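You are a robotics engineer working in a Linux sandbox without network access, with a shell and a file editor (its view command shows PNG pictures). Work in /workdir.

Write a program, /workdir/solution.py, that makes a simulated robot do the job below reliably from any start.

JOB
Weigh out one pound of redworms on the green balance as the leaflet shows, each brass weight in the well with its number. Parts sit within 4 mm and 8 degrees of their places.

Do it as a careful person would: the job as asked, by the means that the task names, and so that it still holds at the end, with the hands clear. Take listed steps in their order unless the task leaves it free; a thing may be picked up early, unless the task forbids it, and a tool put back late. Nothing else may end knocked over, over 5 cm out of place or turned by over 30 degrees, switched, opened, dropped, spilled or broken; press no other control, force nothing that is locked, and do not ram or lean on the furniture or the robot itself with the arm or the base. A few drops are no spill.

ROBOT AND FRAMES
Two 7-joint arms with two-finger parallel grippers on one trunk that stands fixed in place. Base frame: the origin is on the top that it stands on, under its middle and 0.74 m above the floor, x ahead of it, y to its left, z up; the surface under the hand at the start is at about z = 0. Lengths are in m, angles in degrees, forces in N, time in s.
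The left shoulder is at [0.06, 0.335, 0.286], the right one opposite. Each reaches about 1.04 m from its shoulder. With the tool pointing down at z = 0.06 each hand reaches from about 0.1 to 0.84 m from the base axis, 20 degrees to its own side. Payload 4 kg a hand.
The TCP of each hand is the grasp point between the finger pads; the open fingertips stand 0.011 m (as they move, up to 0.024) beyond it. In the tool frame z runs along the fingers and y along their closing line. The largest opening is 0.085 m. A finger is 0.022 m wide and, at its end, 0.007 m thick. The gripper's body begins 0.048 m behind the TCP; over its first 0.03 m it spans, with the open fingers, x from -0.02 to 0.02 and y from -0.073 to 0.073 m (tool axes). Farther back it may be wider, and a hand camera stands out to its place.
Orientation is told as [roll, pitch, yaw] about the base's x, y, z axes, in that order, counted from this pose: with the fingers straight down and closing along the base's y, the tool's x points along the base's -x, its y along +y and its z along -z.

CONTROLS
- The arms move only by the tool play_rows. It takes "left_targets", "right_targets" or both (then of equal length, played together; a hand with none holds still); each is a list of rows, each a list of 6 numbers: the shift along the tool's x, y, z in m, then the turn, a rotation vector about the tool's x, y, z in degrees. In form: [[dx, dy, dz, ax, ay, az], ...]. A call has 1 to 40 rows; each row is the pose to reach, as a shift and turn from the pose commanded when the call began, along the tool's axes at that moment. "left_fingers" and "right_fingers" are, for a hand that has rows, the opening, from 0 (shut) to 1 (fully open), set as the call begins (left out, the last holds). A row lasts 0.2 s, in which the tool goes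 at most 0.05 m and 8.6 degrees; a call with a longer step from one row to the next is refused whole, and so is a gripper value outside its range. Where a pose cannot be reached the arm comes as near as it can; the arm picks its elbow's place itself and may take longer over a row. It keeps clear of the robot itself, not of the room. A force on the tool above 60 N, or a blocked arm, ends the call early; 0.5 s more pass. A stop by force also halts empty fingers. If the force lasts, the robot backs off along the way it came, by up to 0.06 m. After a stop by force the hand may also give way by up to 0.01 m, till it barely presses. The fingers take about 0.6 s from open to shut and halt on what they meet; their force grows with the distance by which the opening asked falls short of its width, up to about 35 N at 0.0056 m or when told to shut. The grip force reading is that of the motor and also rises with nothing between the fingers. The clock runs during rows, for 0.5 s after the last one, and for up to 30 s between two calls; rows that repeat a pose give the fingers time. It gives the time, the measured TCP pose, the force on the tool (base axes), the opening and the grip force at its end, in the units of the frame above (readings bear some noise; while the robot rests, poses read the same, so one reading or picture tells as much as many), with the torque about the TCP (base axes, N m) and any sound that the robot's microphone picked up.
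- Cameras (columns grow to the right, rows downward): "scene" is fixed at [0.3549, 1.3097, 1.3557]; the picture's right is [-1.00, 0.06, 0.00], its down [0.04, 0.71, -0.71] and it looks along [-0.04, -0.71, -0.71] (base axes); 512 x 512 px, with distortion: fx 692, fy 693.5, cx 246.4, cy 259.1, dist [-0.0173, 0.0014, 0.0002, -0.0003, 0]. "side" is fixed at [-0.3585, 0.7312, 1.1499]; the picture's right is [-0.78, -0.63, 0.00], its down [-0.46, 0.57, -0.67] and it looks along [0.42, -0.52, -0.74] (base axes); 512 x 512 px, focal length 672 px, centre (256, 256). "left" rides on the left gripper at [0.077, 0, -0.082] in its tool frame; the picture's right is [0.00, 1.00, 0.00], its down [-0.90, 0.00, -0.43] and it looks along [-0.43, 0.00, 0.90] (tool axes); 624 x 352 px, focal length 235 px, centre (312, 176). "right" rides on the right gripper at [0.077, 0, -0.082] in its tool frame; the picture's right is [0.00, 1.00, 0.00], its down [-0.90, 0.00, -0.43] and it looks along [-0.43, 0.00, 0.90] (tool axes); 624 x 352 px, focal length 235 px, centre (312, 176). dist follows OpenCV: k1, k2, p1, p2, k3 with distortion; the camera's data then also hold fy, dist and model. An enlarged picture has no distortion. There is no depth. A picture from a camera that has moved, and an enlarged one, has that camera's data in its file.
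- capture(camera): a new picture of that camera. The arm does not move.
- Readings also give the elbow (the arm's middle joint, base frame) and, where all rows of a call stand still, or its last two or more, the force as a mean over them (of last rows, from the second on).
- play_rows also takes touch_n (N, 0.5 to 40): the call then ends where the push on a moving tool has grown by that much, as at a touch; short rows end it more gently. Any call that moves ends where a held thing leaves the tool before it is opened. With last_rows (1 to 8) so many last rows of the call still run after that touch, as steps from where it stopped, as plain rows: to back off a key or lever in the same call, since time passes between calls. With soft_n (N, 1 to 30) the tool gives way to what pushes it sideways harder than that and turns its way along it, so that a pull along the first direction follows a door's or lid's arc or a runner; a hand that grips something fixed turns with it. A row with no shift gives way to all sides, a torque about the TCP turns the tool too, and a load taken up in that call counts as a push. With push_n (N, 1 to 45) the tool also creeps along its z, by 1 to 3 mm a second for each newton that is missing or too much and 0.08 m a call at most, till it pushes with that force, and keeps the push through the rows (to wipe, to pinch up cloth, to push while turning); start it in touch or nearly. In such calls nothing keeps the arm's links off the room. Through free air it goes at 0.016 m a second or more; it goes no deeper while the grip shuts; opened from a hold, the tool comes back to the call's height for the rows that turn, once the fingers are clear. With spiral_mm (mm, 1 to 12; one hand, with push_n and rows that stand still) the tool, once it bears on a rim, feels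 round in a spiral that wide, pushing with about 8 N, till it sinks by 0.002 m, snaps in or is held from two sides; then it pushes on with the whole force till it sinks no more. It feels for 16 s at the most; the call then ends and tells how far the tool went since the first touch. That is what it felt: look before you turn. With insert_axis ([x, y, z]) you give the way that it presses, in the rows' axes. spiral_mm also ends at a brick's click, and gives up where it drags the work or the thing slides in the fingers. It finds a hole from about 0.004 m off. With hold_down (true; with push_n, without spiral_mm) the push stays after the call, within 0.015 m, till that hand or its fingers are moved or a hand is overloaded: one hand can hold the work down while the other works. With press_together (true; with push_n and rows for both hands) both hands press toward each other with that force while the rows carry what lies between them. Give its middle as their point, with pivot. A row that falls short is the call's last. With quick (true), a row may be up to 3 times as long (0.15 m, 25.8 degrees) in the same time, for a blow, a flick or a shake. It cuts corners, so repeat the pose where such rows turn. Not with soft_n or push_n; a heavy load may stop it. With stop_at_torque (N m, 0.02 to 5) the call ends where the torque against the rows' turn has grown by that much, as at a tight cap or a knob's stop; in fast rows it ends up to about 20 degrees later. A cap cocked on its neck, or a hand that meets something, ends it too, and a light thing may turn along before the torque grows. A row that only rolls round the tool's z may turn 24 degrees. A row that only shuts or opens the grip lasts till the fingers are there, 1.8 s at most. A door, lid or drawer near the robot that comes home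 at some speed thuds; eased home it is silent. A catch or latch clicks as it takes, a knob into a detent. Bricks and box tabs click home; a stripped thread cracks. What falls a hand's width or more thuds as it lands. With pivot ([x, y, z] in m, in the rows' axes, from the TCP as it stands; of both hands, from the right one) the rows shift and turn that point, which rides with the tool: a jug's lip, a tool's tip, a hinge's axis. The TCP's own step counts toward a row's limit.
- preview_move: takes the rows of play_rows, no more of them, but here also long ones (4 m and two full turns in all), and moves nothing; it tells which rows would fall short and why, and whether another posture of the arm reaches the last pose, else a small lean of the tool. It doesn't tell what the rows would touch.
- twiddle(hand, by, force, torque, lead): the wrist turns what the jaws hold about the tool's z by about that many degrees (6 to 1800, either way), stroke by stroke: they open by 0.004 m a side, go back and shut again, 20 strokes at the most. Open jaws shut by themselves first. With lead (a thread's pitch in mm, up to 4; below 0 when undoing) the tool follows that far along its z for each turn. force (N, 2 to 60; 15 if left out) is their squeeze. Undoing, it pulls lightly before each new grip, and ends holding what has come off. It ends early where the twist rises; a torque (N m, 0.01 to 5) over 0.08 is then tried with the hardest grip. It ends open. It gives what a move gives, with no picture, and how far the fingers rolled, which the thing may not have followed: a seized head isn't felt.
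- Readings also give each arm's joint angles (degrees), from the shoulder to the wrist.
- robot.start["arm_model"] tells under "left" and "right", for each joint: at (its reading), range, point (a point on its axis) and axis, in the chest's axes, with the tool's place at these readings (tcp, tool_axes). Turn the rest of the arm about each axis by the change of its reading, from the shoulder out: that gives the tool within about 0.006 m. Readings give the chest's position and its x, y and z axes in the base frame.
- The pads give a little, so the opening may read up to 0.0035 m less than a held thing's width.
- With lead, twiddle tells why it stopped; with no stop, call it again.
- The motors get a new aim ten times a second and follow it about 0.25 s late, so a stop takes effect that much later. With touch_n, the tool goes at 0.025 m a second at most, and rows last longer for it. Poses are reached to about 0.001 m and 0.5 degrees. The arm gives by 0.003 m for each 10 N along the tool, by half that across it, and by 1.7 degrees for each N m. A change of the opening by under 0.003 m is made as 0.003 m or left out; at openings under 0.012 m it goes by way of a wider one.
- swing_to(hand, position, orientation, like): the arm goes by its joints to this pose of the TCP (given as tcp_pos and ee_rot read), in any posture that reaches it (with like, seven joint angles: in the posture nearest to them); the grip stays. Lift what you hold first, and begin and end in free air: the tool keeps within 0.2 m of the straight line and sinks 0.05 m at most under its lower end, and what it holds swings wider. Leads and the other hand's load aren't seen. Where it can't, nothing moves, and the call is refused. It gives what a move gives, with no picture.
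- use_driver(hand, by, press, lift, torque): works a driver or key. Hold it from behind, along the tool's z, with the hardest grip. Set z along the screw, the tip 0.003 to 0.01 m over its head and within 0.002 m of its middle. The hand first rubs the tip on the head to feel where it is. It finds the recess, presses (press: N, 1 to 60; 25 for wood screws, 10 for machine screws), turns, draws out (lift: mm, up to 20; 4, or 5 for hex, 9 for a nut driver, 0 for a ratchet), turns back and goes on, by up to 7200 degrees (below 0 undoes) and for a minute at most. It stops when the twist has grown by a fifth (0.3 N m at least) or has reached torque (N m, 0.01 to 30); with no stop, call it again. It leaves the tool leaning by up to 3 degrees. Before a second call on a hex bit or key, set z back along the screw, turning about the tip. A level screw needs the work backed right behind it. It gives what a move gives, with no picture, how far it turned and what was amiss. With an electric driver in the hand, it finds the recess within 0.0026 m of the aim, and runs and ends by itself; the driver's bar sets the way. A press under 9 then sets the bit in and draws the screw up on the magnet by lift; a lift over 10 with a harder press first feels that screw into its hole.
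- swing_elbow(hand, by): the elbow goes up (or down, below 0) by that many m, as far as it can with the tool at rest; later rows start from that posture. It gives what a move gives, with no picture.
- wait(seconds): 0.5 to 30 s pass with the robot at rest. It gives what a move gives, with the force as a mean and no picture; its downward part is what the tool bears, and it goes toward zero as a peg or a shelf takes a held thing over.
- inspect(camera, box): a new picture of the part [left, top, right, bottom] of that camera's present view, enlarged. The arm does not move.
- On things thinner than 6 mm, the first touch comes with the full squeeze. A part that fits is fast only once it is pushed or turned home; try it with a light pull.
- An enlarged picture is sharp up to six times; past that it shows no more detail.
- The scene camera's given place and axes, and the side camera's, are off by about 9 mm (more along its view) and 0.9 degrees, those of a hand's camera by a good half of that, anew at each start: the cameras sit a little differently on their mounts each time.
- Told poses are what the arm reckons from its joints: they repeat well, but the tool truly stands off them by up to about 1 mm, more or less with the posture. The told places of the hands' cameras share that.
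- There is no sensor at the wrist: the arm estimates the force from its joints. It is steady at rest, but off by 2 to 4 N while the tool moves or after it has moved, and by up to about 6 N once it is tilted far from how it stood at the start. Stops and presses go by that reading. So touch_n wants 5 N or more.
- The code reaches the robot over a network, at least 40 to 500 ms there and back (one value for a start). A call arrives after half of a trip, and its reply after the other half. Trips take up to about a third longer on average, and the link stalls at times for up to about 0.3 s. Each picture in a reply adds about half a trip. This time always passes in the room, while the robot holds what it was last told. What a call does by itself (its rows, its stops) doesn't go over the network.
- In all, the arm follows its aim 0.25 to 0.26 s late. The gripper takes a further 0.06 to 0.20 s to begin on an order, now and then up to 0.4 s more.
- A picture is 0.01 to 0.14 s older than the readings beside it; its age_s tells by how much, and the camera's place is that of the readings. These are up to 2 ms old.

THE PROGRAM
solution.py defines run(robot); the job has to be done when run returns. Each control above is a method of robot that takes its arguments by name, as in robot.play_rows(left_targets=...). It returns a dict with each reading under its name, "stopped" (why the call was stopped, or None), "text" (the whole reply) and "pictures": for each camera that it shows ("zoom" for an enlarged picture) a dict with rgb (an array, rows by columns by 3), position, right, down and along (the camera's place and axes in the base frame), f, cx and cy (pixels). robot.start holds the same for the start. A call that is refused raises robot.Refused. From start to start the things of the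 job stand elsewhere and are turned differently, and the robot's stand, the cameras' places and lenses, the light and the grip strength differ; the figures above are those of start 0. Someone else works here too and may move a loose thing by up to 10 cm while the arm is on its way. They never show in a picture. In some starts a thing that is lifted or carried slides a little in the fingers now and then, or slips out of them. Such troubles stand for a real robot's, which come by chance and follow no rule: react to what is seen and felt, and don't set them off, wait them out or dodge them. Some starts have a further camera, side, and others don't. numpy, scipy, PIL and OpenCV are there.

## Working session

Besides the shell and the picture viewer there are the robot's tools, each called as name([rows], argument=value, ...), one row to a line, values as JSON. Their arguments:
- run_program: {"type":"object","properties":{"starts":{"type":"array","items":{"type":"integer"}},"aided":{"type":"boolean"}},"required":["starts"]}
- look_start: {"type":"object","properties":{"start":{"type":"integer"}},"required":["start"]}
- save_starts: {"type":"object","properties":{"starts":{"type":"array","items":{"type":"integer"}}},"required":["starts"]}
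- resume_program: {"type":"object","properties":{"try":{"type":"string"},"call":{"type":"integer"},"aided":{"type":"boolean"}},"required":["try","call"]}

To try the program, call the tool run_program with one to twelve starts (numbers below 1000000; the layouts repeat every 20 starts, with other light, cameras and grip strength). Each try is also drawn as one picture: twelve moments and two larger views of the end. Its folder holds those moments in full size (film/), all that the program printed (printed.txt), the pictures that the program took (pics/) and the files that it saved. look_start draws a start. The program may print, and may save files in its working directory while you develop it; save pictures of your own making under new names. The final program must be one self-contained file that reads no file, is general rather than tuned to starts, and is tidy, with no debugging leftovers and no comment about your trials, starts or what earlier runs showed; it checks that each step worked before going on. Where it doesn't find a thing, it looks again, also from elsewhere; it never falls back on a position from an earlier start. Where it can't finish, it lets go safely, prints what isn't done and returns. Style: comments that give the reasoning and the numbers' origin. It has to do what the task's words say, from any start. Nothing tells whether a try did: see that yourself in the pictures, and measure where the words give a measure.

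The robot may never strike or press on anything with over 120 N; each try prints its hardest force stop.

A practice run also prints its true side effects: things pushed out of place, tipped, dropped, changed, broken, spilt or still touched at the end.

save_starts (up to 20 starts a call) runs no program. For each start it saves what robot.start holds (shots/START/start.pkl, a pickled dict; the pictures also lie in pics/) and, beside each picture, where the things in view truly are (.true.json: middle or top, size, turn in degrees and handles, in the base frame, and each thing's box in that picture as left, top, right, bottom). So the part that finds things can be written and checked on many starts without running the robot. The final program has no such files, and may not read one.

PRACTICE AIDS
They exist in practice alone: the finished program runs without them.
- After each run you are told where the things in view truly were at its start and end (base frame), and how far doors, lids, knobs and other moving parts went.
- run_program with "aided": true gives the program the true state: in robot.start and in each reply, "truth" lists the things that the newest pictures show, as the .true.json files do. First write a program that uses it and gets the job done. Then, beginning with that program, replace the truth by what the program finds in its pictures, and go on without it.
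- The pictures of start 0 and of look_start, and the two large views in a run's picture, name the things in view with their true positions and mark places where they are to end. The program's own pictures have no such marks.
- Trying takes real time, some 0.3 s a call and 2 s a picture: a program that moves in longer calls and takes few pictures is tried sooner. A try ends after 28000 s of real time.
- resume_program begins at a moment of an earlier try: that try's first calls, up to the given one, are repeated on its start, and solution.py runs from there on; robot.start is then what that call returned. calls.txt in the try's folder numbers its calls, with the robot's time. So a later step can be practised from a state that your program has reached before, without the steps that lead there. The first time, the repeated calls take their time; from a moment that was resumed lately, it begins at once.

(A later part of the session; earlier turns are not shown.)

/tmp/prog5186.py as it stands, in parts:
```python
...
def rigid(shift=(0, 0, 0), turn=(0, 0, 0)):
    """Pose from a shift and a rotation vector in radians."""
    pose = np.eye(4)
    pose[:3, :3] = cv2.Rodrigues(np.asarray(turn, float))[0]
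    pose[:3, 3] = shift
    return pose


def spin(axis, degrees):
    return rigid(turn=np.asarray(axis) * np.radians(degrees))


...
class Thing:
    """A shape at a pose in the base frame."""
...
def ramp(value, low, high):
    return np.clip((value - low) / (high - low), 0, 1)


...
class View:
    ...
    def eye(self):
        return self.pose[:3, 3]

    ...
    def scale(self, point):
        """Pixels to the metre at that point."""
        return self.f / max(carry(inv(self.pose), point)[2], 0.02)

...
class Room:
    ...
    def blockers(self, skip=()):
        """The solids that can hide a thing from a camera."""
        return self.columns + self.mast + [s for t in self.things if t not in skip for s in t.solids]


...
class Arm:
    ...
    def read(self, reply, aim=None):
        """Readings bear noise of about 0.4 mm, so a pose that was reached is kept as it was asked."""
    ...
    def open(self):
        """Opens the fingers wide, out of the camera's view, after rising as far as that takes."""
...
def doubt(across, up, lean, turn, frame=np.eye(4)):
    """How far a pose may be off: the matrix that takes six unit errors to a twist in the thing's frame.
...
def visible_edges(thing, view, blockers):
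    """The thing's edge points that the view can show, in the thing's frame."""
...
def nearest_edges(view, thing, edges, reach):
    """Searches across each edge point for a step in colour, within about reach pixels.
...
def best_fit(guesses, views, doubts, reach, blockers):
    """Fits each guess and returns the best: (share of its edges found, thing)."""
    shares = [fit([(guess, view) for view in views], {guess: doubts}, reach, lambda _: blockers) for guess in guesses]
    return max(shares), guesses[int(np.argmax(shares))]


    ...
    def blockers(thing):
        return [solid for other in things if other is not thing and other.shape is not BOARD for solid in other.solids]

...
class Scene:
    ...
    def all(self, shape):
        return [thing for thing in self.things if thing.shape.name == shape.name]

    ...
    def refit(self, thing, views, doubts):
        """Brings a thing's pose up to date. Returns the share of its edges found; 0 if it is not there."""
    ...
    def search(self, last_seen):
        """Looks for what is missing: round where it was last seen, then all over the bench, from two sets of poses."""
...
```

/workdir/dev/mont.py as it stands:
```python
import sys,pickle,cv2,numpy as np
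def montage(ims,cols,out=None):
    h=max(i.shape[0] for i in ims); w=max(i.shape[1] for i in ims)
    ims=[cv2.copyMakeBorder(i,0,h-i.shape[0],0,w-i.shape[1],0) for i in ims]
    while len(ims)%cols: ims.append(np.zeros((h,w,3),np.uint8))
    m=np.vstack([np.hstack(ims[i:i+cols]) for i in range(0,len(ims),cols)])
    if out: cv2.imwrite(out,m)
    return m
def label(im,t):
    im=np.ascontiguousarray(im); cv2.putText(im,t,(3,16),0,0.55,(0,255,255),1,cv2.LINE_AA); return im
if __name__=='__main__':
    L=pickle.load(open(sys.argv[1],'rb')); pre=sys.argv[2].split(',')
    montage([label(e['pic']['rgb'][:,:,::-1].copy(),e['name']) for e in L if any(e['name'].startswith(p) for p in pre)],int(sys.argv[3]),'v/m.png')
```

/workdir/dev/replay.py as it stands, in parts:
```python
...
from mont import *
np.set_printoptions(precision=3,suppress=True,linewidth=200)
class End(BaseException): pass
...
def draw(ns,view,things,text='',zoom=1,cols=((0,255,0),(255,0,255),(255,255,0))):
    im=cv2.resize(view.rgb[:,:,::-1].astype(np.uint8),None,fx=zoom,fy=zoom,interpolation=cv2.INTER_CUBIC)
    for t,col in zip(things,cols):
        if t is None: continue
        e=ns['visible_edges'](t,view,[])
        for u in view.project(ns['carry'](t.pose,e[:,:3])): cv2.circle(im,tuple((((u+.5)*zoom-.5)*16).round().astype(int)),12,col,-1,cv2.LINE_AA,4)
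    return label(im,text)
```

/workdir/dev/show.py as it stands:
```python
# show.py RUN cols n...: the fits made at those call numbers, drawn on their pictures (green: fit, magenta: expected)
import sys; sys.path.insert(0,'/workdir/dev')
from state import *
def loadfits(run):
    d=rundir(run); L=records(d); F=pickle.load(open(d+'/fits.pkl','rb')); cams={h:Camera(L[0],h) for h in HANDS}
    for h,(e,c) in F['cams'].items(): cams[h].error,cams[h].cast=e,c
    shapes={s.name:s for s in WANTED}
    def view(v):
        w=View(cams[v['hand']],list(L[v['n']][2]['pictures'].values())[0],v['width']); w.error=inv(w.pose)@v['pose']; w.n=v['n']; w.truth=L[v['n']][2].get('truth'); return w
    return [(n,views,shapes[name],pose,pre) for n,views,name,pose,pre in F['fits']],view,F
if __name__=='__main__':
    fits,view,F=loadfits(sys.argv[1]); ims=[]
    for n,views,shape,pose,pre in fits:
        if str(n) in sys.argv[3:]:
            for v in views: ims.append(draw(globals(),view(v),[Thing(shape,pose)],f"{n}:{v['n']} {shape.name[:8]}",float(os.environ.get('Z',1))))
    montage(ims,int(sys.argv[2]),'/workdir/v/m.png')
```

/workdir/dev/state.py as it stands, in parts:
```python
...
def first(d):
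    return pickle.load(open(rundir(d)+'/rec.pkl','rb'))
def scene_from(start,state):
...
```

View /workdir/v/m.png

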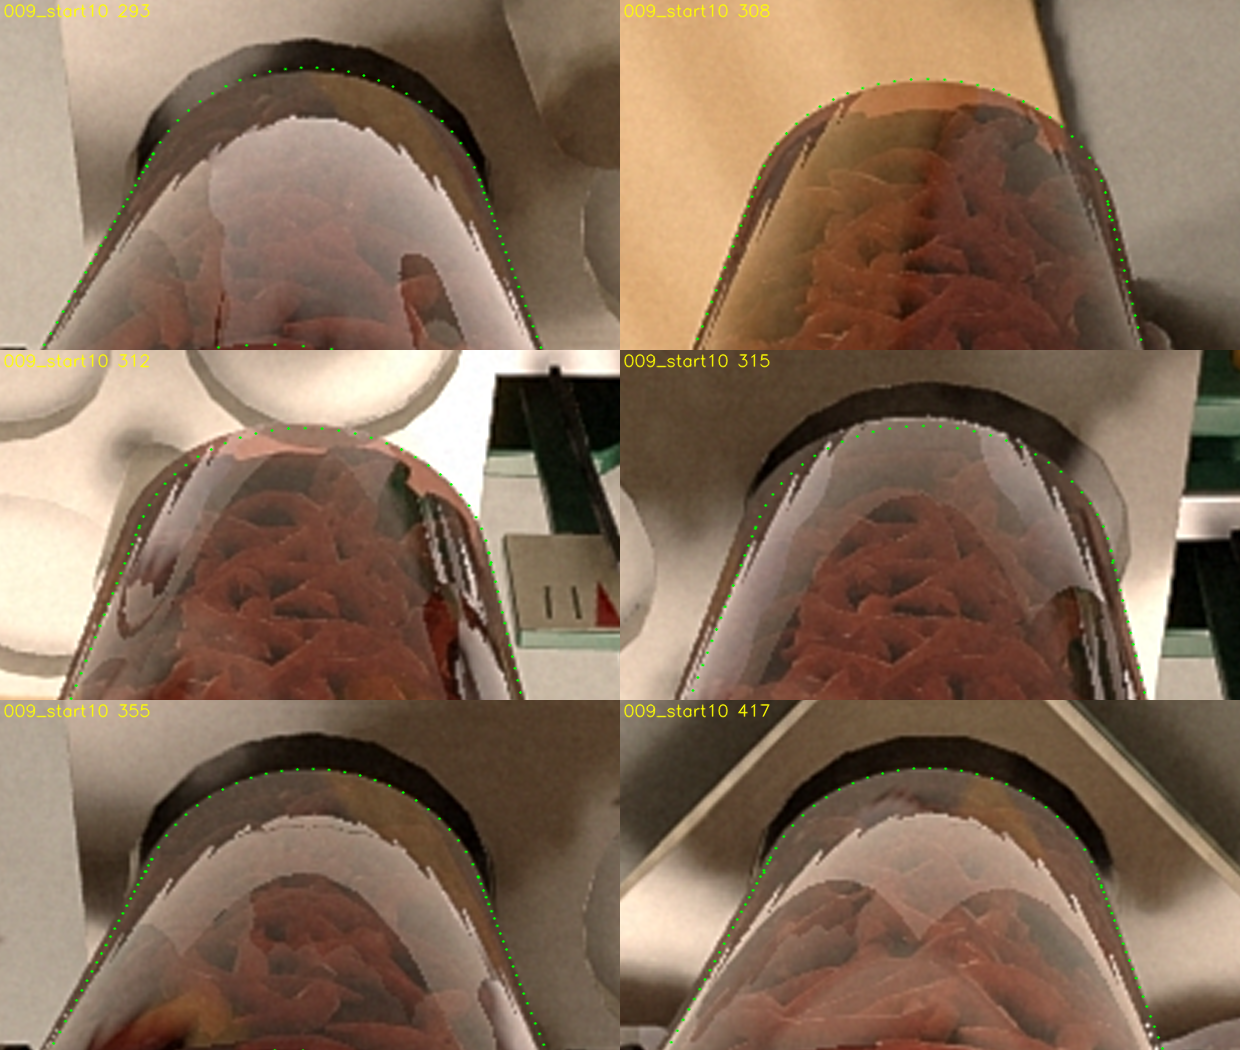

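```bash
cd /workdir; cat > /tmp/g1.py <<'E'
import re,glob,numpy as np
rows=[]
for d in sorted(glob.glob('runs/00[89]_start*')):
    L=open(d+'/diag.txt').read().split('\n'); 
    for i,l in enumerate(L):
        m=re.search(r'gauge slid \((.*?)\) \[(.*?)\]',l)
        if m:
            t=np.array(m[1].split(','),float); r=np.array(m[2].split(),float); p=L[i-1]
            name=re.search(r'refit ... (\S+) (\S+ \S+)',p)
            rows.append((d[5:],l[:5],name[2],float(name[1]),t,r,p[p.find('|'):]))
for k in ('cup of','8 oz','4 oz','2 oz','black wei','white cup'):
    T=np.array([np.r_[r[4],r[5]] for r in rows if r[2]==k]); print(k,len(T),'med',np.median(T,0).round(2),'mad',(1.48*np.median(abs(T-np.median(T,0)),0)).round(2),'share',np.percentile([r[3] for r in rows if r[2]==k],[0,5,50]))
for r in rows:
    if np.linalg.norm(r[4])>1.9 or np.linalg.norm(r[5])>3: print(*r)
E
python3 /tmp/g1.py; grep -h SETBACK runs/00[89]*/diag.txt | cut -c1-200 | sed 's/^[^]]*]//' | sort | uniq -c
```

```text
cup of 213 med [-0.1  0.   0.   0.   0.   0. ] mad [0.44 0.3  0.59 0.3  0.3  0.3 ] share [0.58 0.71 0.79]
8 oz 46 med [ 0.   0.  -0.1 -0.1  0.1  0.1] mad [0.15 0.15 0.44 0.15 0.44 0.59] share [0.72   0.7425 0.8   ]
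4 oz 47 med [ 0.1  0.  -0.1  0.   0.  -0.1] mad [0.3  0.15 0.59 0.15 0.74 0.59] share [0.75  0.773 0.82 ]
2 oz 105 med [ 0.1  0.  -0.2  0.   0.   0. ] mad [0.44 0.15 0.59 0.3  0.59 0.44] share [0.69 0.75 0.8 ]
black wei 47 med [0. 0. 0. 0. 0. 0.] mad [0.15 0.15 0.15 0.15 0.15 0.  ] share [0.85  0.863 0.91 ]
white cup 49 med [0. 0. 0. 0. 0. 0.] mad [0.   0.15 0.15 0.15 0.15 0.15] share [0.83  0.854 0.89 ]
008_start14 [221  2 oz 0.86 [-0.2 -0.2  1.1] [-0.3  5.5 -0.9] | err(-0.2,-0.1,-0.3) true tilt 100 yaw -40.0
008_start14 [240  2 oz 0.77 [-0.2 -0.4  0.4] [0.4 3.1 0.2] | err(0.1,0.0,1.0) true tilt 97 yaw 68.0
008_start14 [302  cup of 0.72 [-1.4  0.1  1.3] [ 0.7 -0.1  0.1] | err(1.2,-0.5,0.7) true tilt 0 yaw -85.0
008_start15 [219  4 oz 0.82 [1.7 0.  3.1] [0.  1.3 0.3] | err(-0.7,0.1,0.4) true tilt 0 yaw 119.0
008_start15 [289  cup of 0.78 [-0.1 -0.3 -6.2] [ 0.5 -0.2  0.3] | err(-0.0,-0.3,1.8) true tilt 1 yaw 9.0
008_start15 [356  cup of 0.76 [-1.8 -0.4  2.9] [ 0.1 -0.1 -0.1] | err(-1.7,-0.5,1.0) true tilt 0 yaw -14.0
008_start16 [178  8 oz 0.83 [-0.2  1.5  1.1] [-2.9  1.5  3.7] | err(0.3,-0.3,0.2) true tilt 4 yaw -156.0
008_start16 [264  2 oz 0.73 [-1.1 -0.   1.7] [ 0.3  0.3 -1.4] | err(0.1,-1.4,-0.9) true tilt 1 yaw 107.0
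008_start16 [364  cup of 0.78 [-1.1  0.9  2.2] [-0.6 -0.2 -1.7] | err(-1.2,0.5,0.7) true tilt 1 yaw -85.0
008_start16 [442  cup of 0.83 [1.  1.1 0.6] [-0.2  3.5 -2.2] | err(0.5,-0.4,0.7) true tilt 4 yaw 78.0
008_start16 [464  cup of 0.78 [-0.3 -0.6 -1.9] [-0.2  0.5 -0.1] | err(0.4,0.3,0.8) true tilt 0 yaw 62.0
008_start4 [338  cup of 0.76 [-1.5  1.   1.5] [-0.5 -1.9  0.2] | err(-0.9,0.1,0.5) true tilt 12 yaw 143.0
008_start4 [346  cup of 0.79 [ 0.9 -0.2 -1.8] [0.3 3.1 0.4] | err(-0.8,0.3,1.2) true tilt 3 yaw 95.0
009_start0 [266  cup of 0.77 [-1.1  0.   2.1] [ 0.6 -0.3 -0. ] | err(-2.6,-0.2,0.9) true tilt 0 yaw 170.0
009_start0 [288  cup of 0.78 [-1.6  0.1  1.9] [ 0.5 -0.2  0.7] | err(-1.8,1.3,1.4) true tilt 0 yaw 102.0
009_start1 [241  cup of 0.8 [ 0.2 -0.4 -2.1] [ 0.5 -1.3  0. ] | err(-0.5,0.1,4.1) true tilt 0 yaw 8.0
009_start1 [244  cup of 0.84 [-2.8 -0.2 -2.4] [ 0.2 -5.2  0.2] | err(1.5,-0.3,6.5) true tilt 1 yaw 95.0
009_start1 [246  cup of 0.8 [2.8 0.2 2.4] [-0.3  5.1  0.5] | err(-1.7,-0.4,4.5) true tilt 6 yaw 95.0
009_start1 [313  cup of 0.73 [-1.   0.4  1.9] [-0.5 -1.4  0.2] | err(-2.1,-1.8,0.4) true tilt 13 yaw 58.0
009_start1 [336  cup of 0.81 [ 1.3  0.3 -2.7] [-0.3 -0.3 -0.1] | err(-1.4,0.3,4.4) true tilt 1 yaw 170.0
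009_start10 [180  4 oz 0.86 [-0.1 -0.3 -0.9] [-1.5 -0.5  3. ] | err(-0.1,0.3,1.2) true tilt 2 yaw 147.0
009_start11 [136  white cup 0.93 [ 0.5  0.1 -0.2] [-0.5  3.5 -0.4] | err(1.0,-0.5,0.7) true tilt 3 yaw -86.0
009_start11 [140  white cup 0.89 [ 0.5 -0.  -0.1] [-0.2  3.3 -0.4] | err(0.5,-0.4,0.2) true tilt 3 yaw -85.0
009_start12 [196  8 oz 0.86 [ 0.9  0.1 -1.8] [-1.1 -0.4  0.8] | err(0.6,-1.5,1.6) true tilt 1 yaw 41.0
009_start12 [241  4 oz 0.75 [-1.4  0.   1.5] [-0.8 -0.4 -1.5] | err(-0.0,0.4,-0.1) true tilt 90 yaw 164.0
009_start12 [375  cup of 0.76 [-0.7  0.1 -2.8] [ 0.2  0.  -0.2] | err(-0.4,-0.3,0.9) true tilt 0 yaw -61.0
009_start2 [321  cup of 0.64 [ 0.8 -0.3 -1.9] [-0.  -0.5 -0.2] | err(0.8,0.2,3.2) true tilt 1 yaw -132.0
009_start3 [114  black wei 0.96 [-0.   0.1  5.4] [0.1 0.3 0.1] | err(0.9,-0.1,0.8) true tilt 0 yaw 37.0
009_start3 [348  cup of 0.72 [-1.8 -0.2  1.6] [ 1.  -0.5  0.2] | err(-0.7,1.2,1.3) true tilt 0 yaw -7.0
009_start3 [397  cup of 0.79 [ 1.6 -0.5 -2.9] [-0.2 -0.5  0.4] | err(-0.2,-0.1,3.4) true tilt 0 yaw 0.0
009_start5 [242  2 oz 0.84 [ 2.  -0.   3.1] [ 0.2  0.2 -0.1] | err(0.4,0.6,0.0) true tilt 0 yaw -31.0
009_start5 [247  2 oz 0.8 [ 1.4 -0.2  2.9] [-0.3  0.7 -0.4] | err(-0.1,-0.1,-0.3) true tilt 1 yaw -33.0
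009_start5 [331  cup of 0.79 [-1.2 -0.1  1.8] [-0.1 -0.4 -0.1] | err(0.7,-1.2,0.3) true tilt 0 yaw 100.0
009_start6 [110  black wei 0.95 [ 0.2 -0.1  7.1] [-0.   0.1 -0. ] | err(-0.1,-0.6,0.6) true tilt 0 yaw -23.0
009_start6 [218  4 oz 0.82 [1.3 0.  3.1] [0.3 1.  0.3] | err(0.2,-0.1,0.4) true tilt 1 yaw -99.0
009_start6 [281  cup of 0.82 [-1.6 -0.2  1.3] [ 0.7  0.1 -1.2] | err(-0.8,0.3,1.4) true tilt 1 yaw -64.0
009_start6 [288  cup of 0.82 [ 1.6 -0.  -1.2] [-0.5  0.4  0.2] | err(-0.5,1.0,1.4) true tilt 0 yaw -13.0
009_start6 [350  cup of 0.83 [-3.4 -0.5 -2.2] [ 0.4  0.4 -0.7] | err(-1.1,-0.3,0.7) true tilt 1 yaw 47.0
009_start8 [129  white cup 0.89 [0.2 0.2 2.1] [ 0.1  0.9 -3. ] | err(0.6,1.1,0.5) true tilt 1 yaw -171.0
009_start8 [190  4 oz 0.81 [-0.2 -0.2  2.8] [-0.2  1.1 -0.9] | err(0.2,0.1,0.8) true tilt 1 yaw 119.0
009_start8 [315  cup of 0.79 [-1.1  1.1  1.9] [ 0.4  0.1 -0.4] | err(-0.6,0.7,0.7) true tilt 1 yaw 53.0
009_start8 [426  cup of 0.73 [-1.7  0.7  3.1] [-0.4  0.  -1.1] | err(-1.2,0.7,0.7) true tilt 0 yaw -116.0
009_start9 [311  cup of 0.81 [-2.3 -0.1  1.9] [-0.  -0.9  1.8] | err(-0.7,-2.7,-0.3) true tilt 0 yaw -30.0
009_start9 [315  cup of 0.79 [ 1.9 -0.6 -1.5] [0.7 1.  0.7] | err(0.4,-0.9,1.1) true tilt 1 yaw -28.0
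009_start9 [322  cup of 0.85 [ 1.9  0.4 -1.7] [-0.5  0.8  1. ] | err(1.6,0.9,2.0) true tilt 0 yaw -27.0
009_start9 [338  cup of 0.77 [-1.3 -0.3  2.1] [-0.1 -0.4 -0.5] | err(0.1,-0.5,0.8) true tilt 16 yaw 132.0
      1  SETBACK no room to park the right arm [] @ ['first_look', 'survey', 'park']
      1  SETBACK something is in the way of the cup of redworms ['white cup holder'] @ ['carry_out', 'put', 'lower']
      3  SETBACK the 4 oz weight slipped out of the fingers ['4 oz weight'] @ ['carry_out', 'put', 'go', 'swing', 'read']
      1  SETBACK the 4 oz weight slipped out of the fingers ['4 oz weight'] @ ['carry_out', 'take', 'move', 'read']
      1  SETBACK the 8 oz weight slipped out of the fingers ['8 oz weight'] @ ['carry_out', 'put', 'go', 'swing', 'read']
      3  SETBACK the 8 oz weight slipped out of the fingers ['8 oz weight'] @ ['carry_out', 'take', 'move', 'read']
      1  SETBACK the cup of redworms could not be lifted ['cup of redworms'] @ ['carry_out', 'take']
      7  SETBACK the cup of redworms slipped out of the fingers ['cup of redworms'] @ ['carry_out', 'put', 'go', 'swing', 'read']
      2  SETBACK the cup of redworms slipped out of the fingers ['cup of redworms'] @ ['carry_out', 'take', 'move', 'read']
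      3  SETBACK the fingers did not close on the 2 oz weight as they should ['2 oz weight'] @ ['carry_out', 'take']
      1  SETBACK the fingers did not close on the cup of redworms as they should ['cup of redworms'] @ ['carry_out', 'take']
      1  SETBACK the hand was stopped short of the cup of redworms ['cup of redworms'] @ ['carry_out', 'take']
      1  SETBACK the white cup holder would not go into its place ['green balance'] @ ['carry_out', 'put', 'lower']
      1  SETBACK there is nowhere to set the cup of redworms down ['cup of redworms'] @ ['carry_out', 'put']
```

```bash
cd /workdir; grep -h "green bal" runs/00[89]*/diag.txt | grep -v SETBACK | cut -c1-200; grep -v "   rows" runs/009_start11/diag.txt | cut -c1-220 | sed -n 12,60p
```

```text
[ 46  181.5s] identify 0.87 green bal at(347.6,10.7,69.2) tilt 0.0 yaw -166.4 views [29, 32, 34, 41, 44, 46] | err(3.6,0.7,0.2) true tilt 0 yaw -167.0
[102  376.0s] refit ok  0.88 green bal at(347.2,10.3,68.9) tilt 0.0 yaw -166.4 moved(-0.1,-0.5,-0.1) 0.0deg views [102] | err(3.2,0.3,-0.1) true tilt 0 yaw -167.0
[126  431.2s] refit ok  0.84 green bal at(347.8,10.9,69.1) tilt 0.0 yaw -166.4 moved(0.6,0.6,0.2) 0.0deg views [126] | err(3.8,0.9,0.1) true tilt 0 yaw -167.0
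[ 49  193.3s] identify 0.86 green bal at(309.9,22.8,69.3) tilt 0.0 yaw -90.0 views [33, 36, 38, 44, 47, 49] | err(-0.1,2.8,0.3) true tilt 0 yaw -90.0
[104  374.8s] refit ok  0.80 green bal at(309.9,23.7,69.6) tilt 0.0 yaw -90.0 moved(0.1,0.9,0.6) 0.0deg views [104] | err(-0.1,3.7,0.6) true tilt 0 yaw -90.0
[127  432.4s] refit ok  0.83 green bal at(310.0,22.4,69.5) tilt 0.0 yaw -90.0 moved(0.1,-1.3,-0.1) 0.1deg views [127] | err(-0.0,2.4,0.5) true tilt 0 yaw -90.0
[ 43  157.9s] identify 0.87 green bal at(304.2,125.9,69.3) tilt 0.0 yaw 27.6 views [28, 31, 33, 38, 41, 43] | err(-2.8,-1.1,0.3) true tilt 0 yaw 28.0
[ 99  331.0s] refit ok  0.83 green bal at(304.9,125.8,69.7) tilt 0.0 yaw 27.5 moved(0.8,-0.0,0.7) 0.1deg views [99] | err(-2.1,-1.2,0.7) true tilt 0 yaw 28.0
[125  385.9s] refit ok  0.83 green bal at(304.3,125.7,69.9) tilt 0.0 yaw 27.8 moved(-0.6,-0.1,0.2) 0.3deg views [125] | err(-2.7,-1.3,0.9) true tilt 0 yaw 28.0
[ 44  165.9s] identify 0.87 green bal at(341.1,216.5,69.4) tilt 0.0 yaw -166.6 views [29, 32, 34, 40, 42, 44] | err(2.1,1.5,0.4) true tilt 0 yaw -167.0
[ 97  344.3s] refit ok  0.87 green bal at(342.4,216.2,69.7) tilt 0.0 yaw -166.7 moved(1.0,-0.1,0.7) 0.1deg views [97] | err(3.4,1.2,0.7) true tilt 0 yaw -167.0
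[120  397.9s] refit ok  0.71 green bal at(341.7,217.4,68.9) tilt 0.0 yaw -166.4 moved(-0.7,1.2,-0.8) 0.4deg views [120] | err(2.7,2.4,-0.1) true tilt 0 yaw -167.0
[ 46  183.1s] identify 0.87 green bal at(425.4,24.1,69.1) tilt 0.0 yaw 45.2 views [30, 33, 35, 41, 43, 46] | err(-2.6,-1.9,0.1) true tilt 0 yaw 45.0
[102  373.1s] refit ok  0.87 green bal at(426.3,24.1,69.5) tilt 0.0 yaw 45.1 moved(1.0,0.1,0.5) 0.0deg views [102] | err(-1.7,-1.9,0.5) true tilt 0 yaw 45.0
[128  439.7s] refit ok  0.85 green bal at(424.3,23.6,69.3) tilt 0.0 yaw 45.2 moved(-2.0,-0.6,-0.2) 0.1deg views [128] | err(-3.7,-2.4,0.3) true tilt 0 yaw 45.0
[ 45  180.1s] identify 0.87 green bal at(356.7,4.5,69.6) tilt 0.0 yaw 177.3 views [29, 32, 34, 40, 43, 45] | err(2.7,-0.5,0.6) true tilt 0 yaw 178.0
[102  369.1s] refit ok  0.89 green bal at(357.2,4.9,69.2) tilt 0.0 yaw 177.4 moved(0.6,0.2,0.2) 0.1deg views [102] | err(3.2,-0.1,0.2) true tilt 0 yaw 178.0
[126  420.4s] refit ok  0.82 green bal at(356.5,4.3,69.9) tilt 0.0 yaw 177.4 moved(-0.7,-0.6,0.7) 0.0deg views [126] | err(2.5,-0.7,0.9) true tilt 0 yaw 177.0
[ 46  181.3s] identify 0.88 green bal at(336.0,44.3,69.3) tilt 0.0 yaw 41.7 views [29, 32, 34, 41, 44, 46] | err(-2.0,-1.7,0.3) true tilt 0 yaw 42.0
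[103  378.4s] refit ok  0.79 green bal at(335.7,44.0,69.6) tilt 0.0 yaw 41.8 moved(-0.3,-0.2,0.6) 0.0deg views [103] | err(-2.3,-2.0,0.6) true tilt 0 yaw 42.0
[129  433.2s] refit ok  0.83 green bal at(336.5,44.4,72.5) tilt 0.0 yaw 41.8 moved(0.7,0.4,3.0) 0.0deg views [129] | err(-1.5,-1.6,3.5) true tilt 0 yaw 42.0
[ 45  183.9s] identify 0.78 green bal at(387.2,61.5,69.4) tilt 0.0 yaw -175.7 views [31, 34, 36, 41, 43, 45] | err(3.2,-0.5,0.4) true tilt 0 yaw -176.0
[ 96  363.4s] refit ok  0.75 green bal at(386.1,63.3,67.8) tilt 0.0 yaw -175.8 moved(-0.8,1.9,-1.2) 0.1deg views [96] | err(2.1,1.3,-1.2) true tilt 0 yaw -176.0
[119  420.4s] refit ok  0.72 green bal at(387.2,65.8,67.9) tilt 0.0 yaw -175.7 moved(1.1,2.5,0.0) 0.1deg views [119] | err(3.2,3.8,-1.1) true tilt 0 yaw -176.0
[166  518.7s] identify 0.49 green bal at(211.0,51.0,70.1) tilt 0.0 yaw 4.2 views [164, 166] | err(-173.0,-11.0,1.1) true tilt 0 yaw -176.0
[194  634.4s] identify 0.46 green bal at(211.1,51.2,70.2) tilt 0.0 yaw 4.2 views [192, 194] | err(-172.9,-10.8,1.2) true tilt 0 yaw -176.0
[224  739.7s] identify 0.46 green bal at(306.8,-32.6,69.1) tilt 0.0 yaw 94.2 views [222, 224] | err(-77.2,-94.6,0.1) true tilt 0 yaw -176.0
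[251  827.1s] identify 0.44 green bal at(293.3,145.3,69.5) tilt 0.0 yaw -86.7 views [249, 251] | err(-90.7,83.3,0.5) true tilt 0 yaw -176.0
[ 47  197.4s] identify 0.87 green bal at(358.2,52.0,69.2) tilt 0.0 yaw -140.8 views [31, 34, 36, 42, 45, 47] | err(2.2,1.0,0.2) true tilt 0 yaw -141.0
[101  411.1s] refit ok  0.83 green bal at(357.5,51.4,69.1) tilt 0.0 yaw -140.7 moved(-0.8,-0.9,0.1) 0.0deg views [101] | err(1.5,0.4,0.1) true tilt 0 yaw -141.0
[127  481.7s] refit ok  0.87 green bal at(359.2,52.2,69.1) tilt 0.0 yaw -140.6 moved(1.7,0.9,0.0) 0.1deg views [127] | err(3.2,1.2,0.1) true tilt 0 yaw -141.0
[ 43  176.1s] identify 0.87 green bal at(379.8,45.6,69.3) tilt 0.0 yaw -33.9 views [30, 33, 35, 39, 41, 43] | err(-2.2,1.6,0.3) true tilt 0 yaw -34.0
[ 94  368.2s] refit ok  0.88 green bal at(380.0,45.2,68.7) tilt 0.0 yaw -33.9 moved(0.2,-0.3,-0.3) 0.0deg views [94] | err(-2.0,1.2,-0.3) true tilt 0 yaw -34.0
[119  424.7s] refit ok  0.81 green bal at(379.8,45.4,69.1) tilt 0.0 yaw -33.7 moved(-0.2,0.1,0.5) 0.1deg views [119] | err(-2.2,1.4,0.1) true tilt 0 yaw -34.0
[ 45  168.8s] identify 0.88 green bal at(311.8,-103.6,69.1) tilt 0.0 yaw 37.0 views [30, 33, 35, 40, 43, 45] | err(-2.2,-1.6,0.1) true tilt 0 yaw 37.0
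[103  361.1s] refit ok  0.83 green bal at(312.0,-104.0,69.4) tilt 0.0 yaw 37.0 moved(0.3,-0.3,0.4) 0.0deg views [103] | err(-2.0,-2.0,0.4) true tilt 0 yaw 37.0
[132  428.1s] refit ok  0.83 green bal at(311.4,-103.3,72.0) tilt 0.0 yaw 36.8 moved(-0.6,0.7,2.6) 0.2deg views [132] | err(-2.6,-1.3,3.0) true tilt 0 yaw 37.0
[ 41  153.7s] identify 0.87 green bal at(413.4,192.5,69.2) tilt 0.0 yaw 22.5 views [27, 30, 32, 37, 39, 41] | err(-2.6,-1.5,0.2) true tilt 0 yaw 22.0
[ 97  359.9s] refit ok  0.89 green bal at(413.4,193.0,69.2) tilt 0.0 yaw 22.5 moved(-0.0,0.3,0.2) 0.0deg views [97] | err(-2.6,-1.0,0.2) true tilt 0 yaw 22.0
[124  426.5s] refit ok  0.83 green bal at(413.9,191.8,69.5) tilt 0.0 yaw 22.6 moved(0.5,-1.3,0.4) 0.1deg views [124] | err(-2.1,-2.2,0.5) true tilt 0 yaw 22.0
[ 46  188.8s] identify 0.88 green bal at(365.2,54.4,69.3) tilt 0.0 yaw -23.0 views [31, 34, 36, 41, 44, 46] | err(-2.8,1.4,0.3) true tilt 0 yaw -23.0
[ 97  380.5s] refit ok  0.84 green bal at(365.4,53.5,69.0) tilt 0.0 yaw -23.1 moved(0.2,-0.5,0.0) 0.0deg views [97] | err(-2.6,0.5,0.0) true tilt 0 yaw -23.0
[128  446.5s] refit ok  0.81 green bal at(364.9,54.9,72.7) tilt 0.0 yaw -23.3 moved(-0.5,1.3,3.7) 0.2deg views [128] | err(-3.1,1.9,3.7) true tilt 0 yaw -23.0
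[ 43  172.2s] identify 0.87 green bal at(376.3,48.8,69.2) tilt 0.0 yaw 6.2 views [29, 32, 34, 39, 41, 43] | err(-2.7,-0.2,0.2) true tilt 0 yaw 6.0
[ 94  350.9s] refit ok  0.83 green bal at(376.6,47.5,70.1) tilt 0.0 yaw 6.1 moved(0.3,-1.3,1.1) 0.1deg views [94] | err(-2.4,-1.5,1.1) true tilt 0 yaw 6.0
[119  416.6s] refit ok  0.79 green bal at(376.1,50.2,72.0) tilt 0.0 yaw 6.0 moved(-0.5,2.7,1.9) 0.1deg views [119] | err(-2.9,1.2,3.0) true tilt 0 yaw 6.0
[ 47  182.8s] identify 0.89 green bal at(274.6,-39.0,69.4) tilt 0.0 yaw -136.3 views [31, 34, 36, 43, 45, 47] | err(2.6,2.0,0.4) true tilt 0 yaw -136.0
[102  366.8s] refit ok  0.90 green bal at(274.2,-39.4,68.6) tilt 0.0 yaw -136.3 moved(-0.3,-0.3,-0.4) 0.0deg views [102] | err(2.2,1.6,-0.4) true tilt 0 yaw -136.0
[128  422.6s] refit ok  0.83 green bal at(275.4,-39.5,69.3) tilt 0.0 yaw -136.3 moved(1.2,-0.1,0.7) 0.0deg views [128] | err(3.4,1.5,0.3) true tilt 0 yaw -136.0
[ 93  353.6s] FIRST LOOK missing [] cal ['(-1.1,-1.0,1.9)', '(-2.0,0.7,-10.8)']
[ 93  353.6s] PLAN (2s) left black wei at(413.3,455.9,40.1) tilt 0.1 yaw -26.9 cost 0.60 hold lean 0 z 60 w 14 open 28 final True goal(468.6,67.4,77.0)
[ 96  363.4s] refit ok  0.75 green bal at(386.1,63.3,67.8) tilt 0.0 yaw -175.8 moved(-0.8,1.9,-1.2) 0.1deg views [96] | err(2.1,1.3,-1.2) true tilt 0 yaw -176.0
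[ 98  370.5s] refit ok  0.89 black wei at(413.2,456.3,40.9) tilt 0.3 yaw -26.8 moved(-0.1,0.4,0.8) 0.2deg views [98] | err(-0.8,0.3,0.9) true tilt 0 yaw -27.0
[103  381.6s] refit ok  0.94 black wei at(413.5,456.5,125.7) tilt 0.1 yaw -26.9 moved(0.4,-0.1,-0.4) 0.4deg views [103] | err(-1.5,0.5,0.7) true tilt 0 yaw -27.0
[103  381.6s] gauge slid (-0.1,0.4,0.4) [ 0.2 -0.4  0. ] lag (-0.3,0.8,-0.5)
[107  391.3s] refit ok  0.92 black wei at(467.2,70.3,183.8) tilt 0.2 yaw -175.5 moved(-0.2,-0.1,0.1) 0.1deg views [107] | err(-1.8,1.3,1.8) true tilt 0 yaw -176.0
[107  391.3s] gauge slid (-0.0,0.2,-0.1) [-0.1  0.  -0.1] lag (1.1,0.2,-0.1)
[109  395.1s] refit ok  0.93 black wei at(468.1,69.5,118.5) tilt 0.2 yaw -175.9 moved(-0.1,0.0,0.1) 0.1deg views [109] | err(-1.9,1.5,1.5) true tilt 0 yaw -176.0
[109  395.1s] gauge slid (-0.1,0.1,-0.1) [0.  0.1 0. ] lag (1.0,0.5,0.4)
[114  405.0s] refit ok  0.92 black wei at(467.8,68.8,105.3) tilt 0.0 yaw -175.9 moved(-0.3,0.7,2.3) 0.2deg views [114] | err(-1.2,1.8,1.3) true tilt 0 yaw -176.0
[116  410.9s] PLAN (4s) right white cup at(493.5,-360.1,40.3) tilt 0.4 yaw 1.7 cost 0.61 hold lean 0 z 60 w 14 open 28 final True goal(298.3,56.8,78.8)
[119  420.4s] refit ok  0.72 green bal at(387.2,65.8,67.9) tilt 0.0 yaw -175.7 moved(1.1,2.5,0.0) 0.1deg views [119] | err(3.2,3.8,-1.1) true tilt 0 yaw -176.0
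[121  425.9s] refit ok  0.92 white cup at(493.5,-360.8,40.5) tilt 0.4 yaw 1.8 moved(0.0,-0.7,0.1) 0.1deg views [121] | err(0.5,-0.8,0.5) true tilt 0 yaw -178.0
[126  437.1s] refit ok  0.92 white cup at(492.7,-358.5,124.7) tilt 0.4 yaw 2.1 moved(-0.2,0.9,-0.1) 0.5deg views [126] | err(0.7,-0.5,-0.3) true tilt 0 yaw -178.0
[126  437.1s] gauge slid (0.1,-0.9,0.1) [ 0.3  0.2 -0.3] lag (-0.4,-1.0,-0.4)
[130  444.2s] refit ok  0.92 white cup at(300.2,58.8,183.8) tilt 0.2 yaw 94.4 moved(0.0,0.0,-0.0) 0.1deg views [130] | err(1.2,-1.2,-0.2) true tilt 0 yaw -86.0
[130  444.2s] gauge slid (0.0,0.0,0.0) [-0.1  0.  -0. ] lag (0.6,-0.6,-0.1)
[132  448.1s] refit ok  0.93 white cup at(300.1,59.3,118.5) tilt 0.4 yaw 94.4 moved(0.0,0.0,-0.0) 0.2deg views [132] | err(1.1,-0.7,-0.5) true tilt 0 yaw -86.0
[132  448.1s] gauge slid (0.0,0.0,0.0) [-0.2  0.1 -0. ] lag (0.8,-1.2,0.6)
[133  450.4s] STOPPED play_rows stopped in row 6 (right hand): the force on the tool changed by as much as was asked; the commanded pose now lies on the row's line, as far along as the tool got
[136  452.9s] refit ok  0.93 white cup at(299.0,60.5,117.7) tilt 3.3 yaw 94.5 moved(-0.1,0.5,0.2) 3.5deg views [136] | err(1.0,-0.5,0.7) true tilt 3 yaw -86.0
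[136  452.9s] gauge slid (0.5,0.1,-0.2) [-0.5  3.5 -0.4] lag (-0.2,-1.3,0.2)
[137  455.2s] STOPPED play_rows stopped in row 6 (right hand): the force on the tool changed by as much as was asked; the commanded pose now lies on the row's line, as far along as the tool got
[140  457.7s] refit ok  0.89 white cup at(298.5,58.6,117.2) tilt 3.2 yaw 95.0 moved(-0.2,0.5,0.1) 3.3deg views [140] | err(0.5,-0.4,0.2) true tilt 3 yaw -85.0
[140  457.7s] gauge slid (0.5,-0.0,-0.1) [-0.2  3.3 -0.4] lag (0.5,-0.2,-0.6)
[141  460.1s] STOPPED play_rows stopped in row 6 (right hand): the force on the tool changed by as much as was asked; the commanded pose now lies on the row's line, as far along as the tool got
[144  462.8s] refit ok  0.88 white cup at(299.2,60.2,118.3) tilt 1.4 yaw 94.3 moved(-0.0,0.2,-0.0) 1.2deg views [144] | err(1.2,-0.8,0.3) true tilt 2 yaw -86.0
[144  462.8s] gauge slid (0.2,0.1,0.0) [-0.2  1.2 -0.1] lag (-0.2,-0.5,-0.0)
[145  465.0s] STOPPED play_rows stopped in row 6 (right hand): the force on the tool changed by as much as was asked; the commanded pose now lies on the row's line, as far along as the tool got
[148  467.6s] refit ok  0.89 white cup at(299.6,58.1,117.5) tilt 1.3 yaw 94.3 moved(-0.1,0.2,0.1) 1.4deg views [148] | err(0.6,-0.9,-0.5) true tilt 1 yaw -86.0
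[148  467.6s] gauge slid (0.2,0.0,-0.1) [ 0.   1.4 -0.1] lag (0.9,-0.2,-0.7)
[149  470.2s] STOPPED play_rows stopped in row 6 (right hand): the force on the tool changed by as much as was asked; the commanded pose now lies on the row's line, as far along as the tool got
[150  471.6s] SETBACK the white cup holder would not go into its place ['green balance'] @ ['carry_out', 'put', 'lower']
[153  478.1s] STOPPED swing_to stopped (right hand): the held thing left the tool; the commanded pose is now the measured one
[166  518.7s] identify 0.49 green bal at(211.0,51.0,70.1) tilt 0.0 yaw 4.2 views [164, 166] | err(-173.0,-11.0,1.1) true tilt 0 yaw -176.0
[172  543.1s] identify 0.97 white cup at(463.3,-301.1,40.0) tilt 0.0 yaw 35.7 views [170, 172] | err(0.3,-1.1,-0.0) true tilt 0 yaw -144.0
[178  568.5s] identify 0.92 black wei at(467.7,68.9,104.0) tilt 0.3 yaw -175.9 views [176, 178] | err(-1.3,1.9,0.0) true tilt 0 yaw -176.0
[194  634.4s] identify 0.46 green bal at(211.1,51.2,70.2) tilt 0.0 yaw 4.2 views [192, 194] | err(-172.9,-10.8,1.2) true tilt 0 yaw -176.0
[224  739.7s] identify 0.46 green bal at(306.8,-32.6,69.1) tilt 0.0 yaw 94.2 views [222, 224] | err(-77.2,-94.6,0.1) true tilt 0 yaw -176.0
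[251  827.1s] identify 0.44 green bal at(293.3,145.3,69.5) tilt 0.0 yaw -86.7 views [249, 251] | err(-90.7,83.3,0.5) true tilt 0 yaw -176.0
```

```bash
cd /workdir; cat > /tmp/b1.py <<'E'
import sys; sys.path.insert(0,'/workdir/dev')
from show import *
def bal_cases(run):
    fits,view,F=loadfits(run); st=first(run); out=[]
    for n,views,shape,pose,pre in fits:
        if shape is BALANCE and pre is not None:
            s=[s for s in F['states'] if s['n']<=n][-1]; sc=scene_from(st,s); out.append((n,view(views[0]),sc,pose,pre))
    return out
if __name__=='__main__':
  ims=[]
  for run in sys.argv[1:]:
    for n,v,sc,pose,pre in bal_cases(run):
        b=sc.all(BALANCE)[0]; b.pose=pre
        sh=sc.refit(b,[v],doubt(0.002,0.001,0,1)); print(n,sh,b.shape.lean,(b.pose-pre)[:3,3]*1e3)
        ims.append(label(cv2.resize(v.rgb[:,:,::-1].astype(np.uint8),None,fx=2,fy=2,interpolation=cv2.INTER_CUBIC),f'{run} {n}'))
        ims.append(draw(globals(),v,[b],f'{run} {n}',2))
  montage(ims[-2:],1,'/workdir/v/m.png')
E
OMP_NUM_THREADS=1 python3 /tmp/b1.py 009_start11
```

```text
[  0    0.0s] refit ok  0.75 green bal at(386.1,63.3,67.8) tilt 0.0 yaw -175.8 moved(-0.8,1.9,-1.2) 0.1deg views [96]
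96 0.751262012157005 0.003 [-0.782  1.891 -1.152]
[  0    0.0s] refit ok  0.72 green bal at(387.2,65.8,67.9) tilt 0.0 yaw -175.7 moved(1.1,2.5,0.0) 0.1deg views [119]
119 0.7158921693079501 -0.003 [1.091 2.482 0.011]
```

View /workdir/v/m.png

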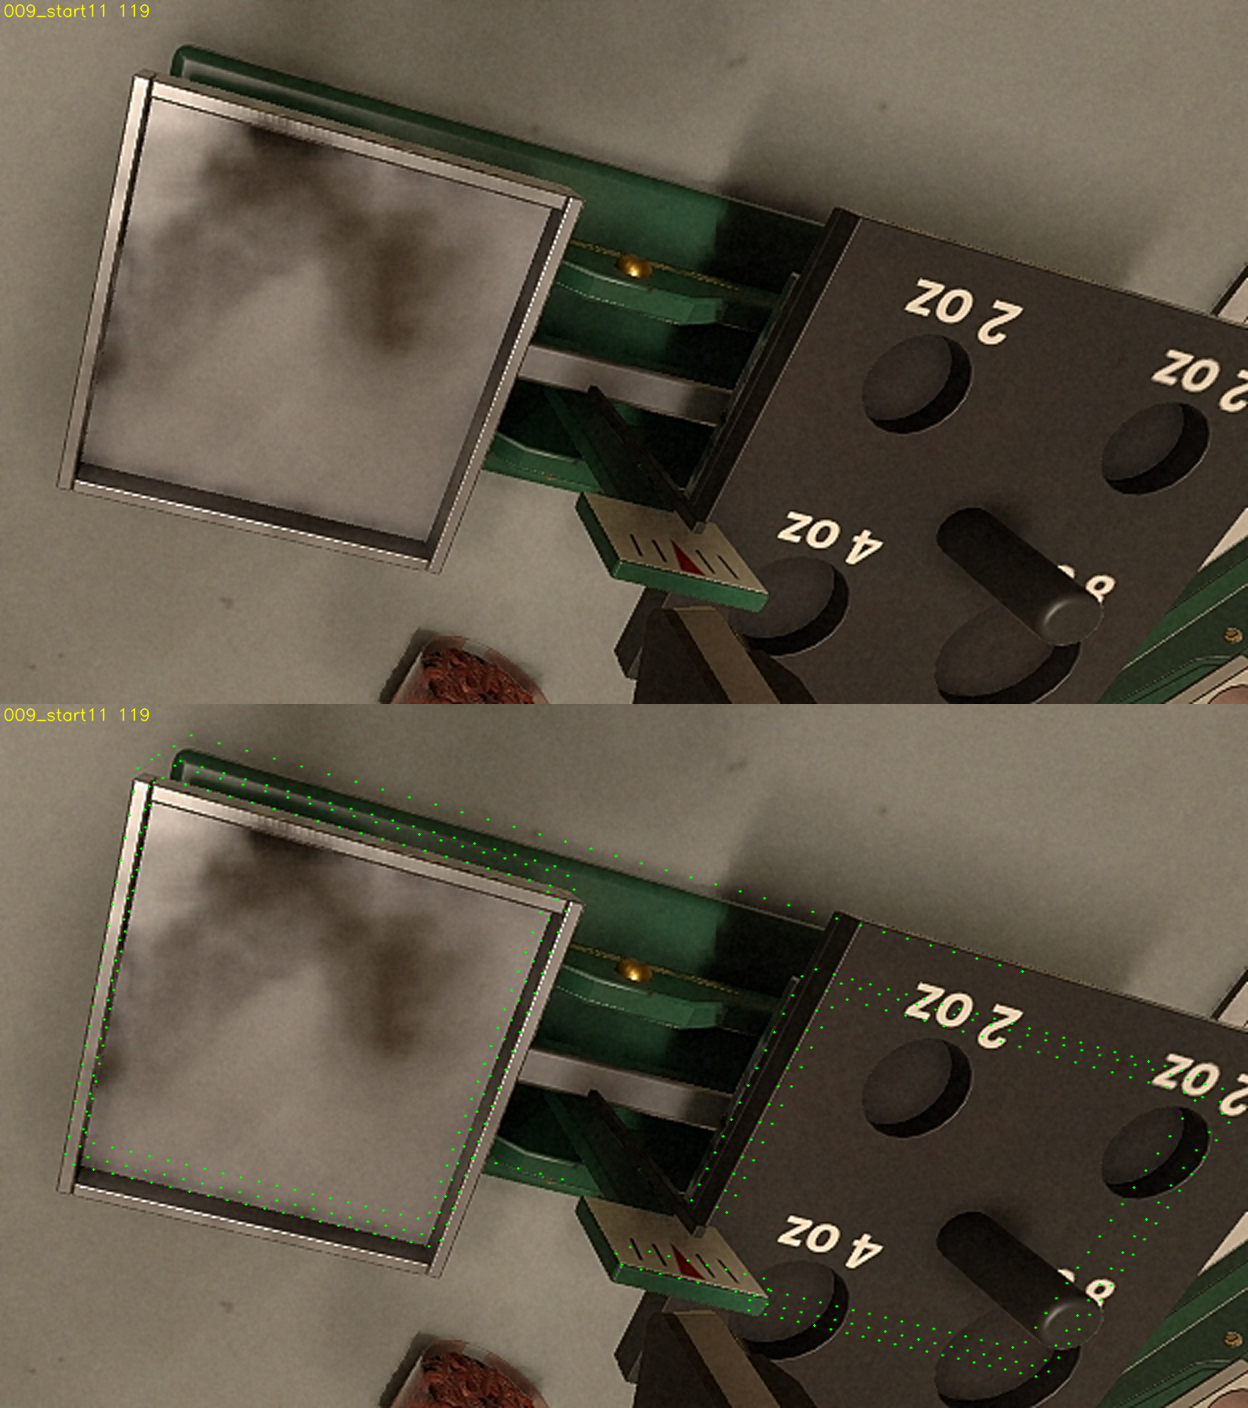

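```bash
cd /workdir; cat > /tmp/b2.py <<'E'
import sys; sys.path.insert(0,'/workdir/dev'); sys.path.insert(0,'/tmp')
from b1 import *
def share_at(thing,v,blockers):
    e=visible_edges(thing,v,blockers); close=max(1,0.00025*v.scale(thing.middle))
    a,o,s=nearest_edges(v,thing,e,close); return (ramp(s,.1,.5)*np.exp(-.5*(o/close)**2)).mean(),len(e)
for run in sorted(glob.glob('runs/00[89]_start*')):
    if not os.path.exists(run+'/fits.pkl'): continue
    try: C=bal_cases(run)
    except Exception as e: continue
    for n,v,sc,pose,pre in C:
        b=sc.all(BALANCE)[0]; bl=sc.room.blockers([b]); v.error=np.eye(4)
        ch=np.mean([share_at(Thing(BALANCE,pre@rigid((x,y,0))@spin(Z,10)),v,bl)[0] for x,y in [(.01,.01),(-.012,.014),(.013,-.01),(-.02,-.02)]])
        res=[]
        for s in (TIPPED[0],BALANCE,TIPPED[1]):
            best=best_fit([Thing(s,pre@rigid((x,y,0))) for x in (-.003,0,.003) for y in (-.004,-.002,0,.002,.004)],[v],doubt(.002,.0005,0,1),.002,bl)
            res.append(f'{best[0]:.2f} {(best[1].pose-pre)[:3,3]*1e3}')
        g=v.rgb[...,1]; noise=1.48*np.median(abs(g-cv2.medianBlur(g,5)))
        print(run[5:],n,f'f {v.f:.0f} level {np.median(g):.0f} noise {noise:.1f} chance {ch:.2f} |',' | '.join(res),flush=True)
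E
sed -i 's/precision=3/precision=1/' dev/replay.py; OMP_NUM_THREADS=1 python3 /tmp/b2.py; sed -i 's/precision=1/precision=3/' dev/replay.py
```

```text
009_start0 102 f 381 level 133 noise 3.0 chance 0.24 | 0.71 [2.3 0.3 0. ] | 0.87 [1.  0.1 0.4] | 0.71 [ 0.5 -0.8  1.3]
009_start0 128 f 350 level 115 noise 1.5 chance 0.21 | 0.80 [-1.9 -0.6 -1. ] | 0.83 [-2.3 -1.   1.5] | 0.85 [-2.  -0.5 -0.1]
009_start1 102 f 346 level 132 noise 1.5 chance 0.21 | 0.71 [-3.4  0.6 -0.7] | 0.88 [0.5 0.2 0.2] | 0.71 [ 0.2 -0.1  1.3]
009_start1 126 f 457 level 84 noise 1.5 chance 0.18 | 0.69 [-2.2 -0.9  0.1] | 0.68 [-1.8 -1.  -1. ] | 0.82 [-0.7 -0.6  0.6]
009_start10 103 f 429 level 141 noise 1.5 chance 0.22 | 0.60 [ 2.2  1.7 -0.5] | 0.79 [-0.3 -0.2  0.5] | 0.65 [-1.  -1.1 -0.6]
009_start10 129 f 324 level 147 noise 1.5 chance 0.26 | 0.74 [-2.6 -2.2 -0.9] | 0.78 [ 0.4 -0.1  1.9] | 0.82 [ 0.8  0.3 -0.2]
009_start11 96 f 376 level 132 noise 3.0 chance 0.21 | 0.72 [-1.1  1.7 -0.6] | 0.84 [-1.4  1.8  1.3] | 0.75 [-0.7  1.9 -1. ]
009_start11 119 f 501 level 95 noise 3.0 chance 0.24 | 0.72 [1.1 2.5 0. ] | 0.65 [ 0.6 -1.9 -0. ] | 0.83 [ 2.1 -1.3  1.2]
009_start12 101 f 394 level 156 noise 1.5 chance 0.18 | 0.78 [-1.2 -1.1 -1. ] | 0.83 [-0.8 -1.   0.1] | 0.79 [ 0.  -0.5  1.7]
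009_start12 127 f 403 level 99 noise 1.5 chance 0.17 | 0.75 [ 2.7  1.1 -0.1] | 0.71 [1.2 0.3 0.8] | 0.87 [ 1.7  0.8 -0.1]
009_start2 94 f 368 level 141 noise 3.0 chance 0.22 | 0.72 [ 0.3 -0.7  1.7] | 0.88 [ 0.2 -0.3 -0.3] | 0.71 [-1.4 -0.7  0.6]
009_start2 119 f 383 level 111 noise 1.5 chance 0.20 | 0.73 [-0.8  0.5  0.1] | 0.77 [0.1 0.2 2.1] | 0.81 [-0.2  0.1  0.2]
009_start3 103 f 360 level 111 noise 1.5 chance 0.21 | 0.71 [ 0.1 -0.1 -1.6] | 0.83 [ 0.4 -0.3  0.2] | 0.72 [-1.9 -2.1  0.9]
009_start3 132 f 438 level 103 noise 0.0 chance 0.12 | 0.69 [ 0.8  0.9 -0.1] | 0.82 [-0.5  0.6  2.1] | 0.83 [-0.3  0.5 -0.1]
009_start5 97 f 388 level 135 noise 1.5 chance 0.21 | 0.74 [ 0.5  0.4 -1.6] | 0.88 [-0.   0.3  0.1] | 0.84 [-0.9  0.   1.4]
009_start5 124 f 382 level 94 noise 1.5 chance 0.19 | 0.71 [ 2.1 -1.8  0.1] | 0.75 [ 0.6 -1.5  2.9] | 0.83 [ 0.5 -1.3  0.3]
009_start6 97 f 360 level 133 noise 1.5 chance 0.27 | 0.69 [ 0.1 -0.6 -0.9] | 0.84 [ 0.2 -0.5  0. ] | 0.75 [ 0.2 -0.7  0.3]
009_start6 128 f 369 level 106 noise 1.5 chance 0.18 | 0.76 [-1.3  0.5  0.1] | 0.72 [-0.1  0.4  1.8] | 0.81 [-0.6  0.5  0.7]
009_start8 94 f 376 level 110 noise 1.5 chance 0.23 | 0.70 [ 0.4 -1.3 -1.4] | 0.83 [ 0.3 -1.3  1.1] | 0.74 [-0.8 -1.5  1.3]
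009_start8 119 f 418 level 103 noise 1.5 chance 0.21 | 0.75 [-1.5  1.7 -1. ] | 0.80 [-0.5  2.5  1.2] | 0.81 [-0.5  2.2 -0.6]
009_start9 102 f 339 level 152 noise 1.5 chance 0.22 | 0.69 [-2.6 -2.8 -0.5] | 0.90 [-0.3 -0.2 -0.3] | 0.72 [ 1.2  1.8 -0.9]
009_start9 128 f 368 level 90 noise 1.5 chance 0.20 | 0.74 [1.8 0.3 0.5] | 0.74 [ 0.6 -0.5  1.7] | 0.83 [ 1.2 -0.2  0.5]
```

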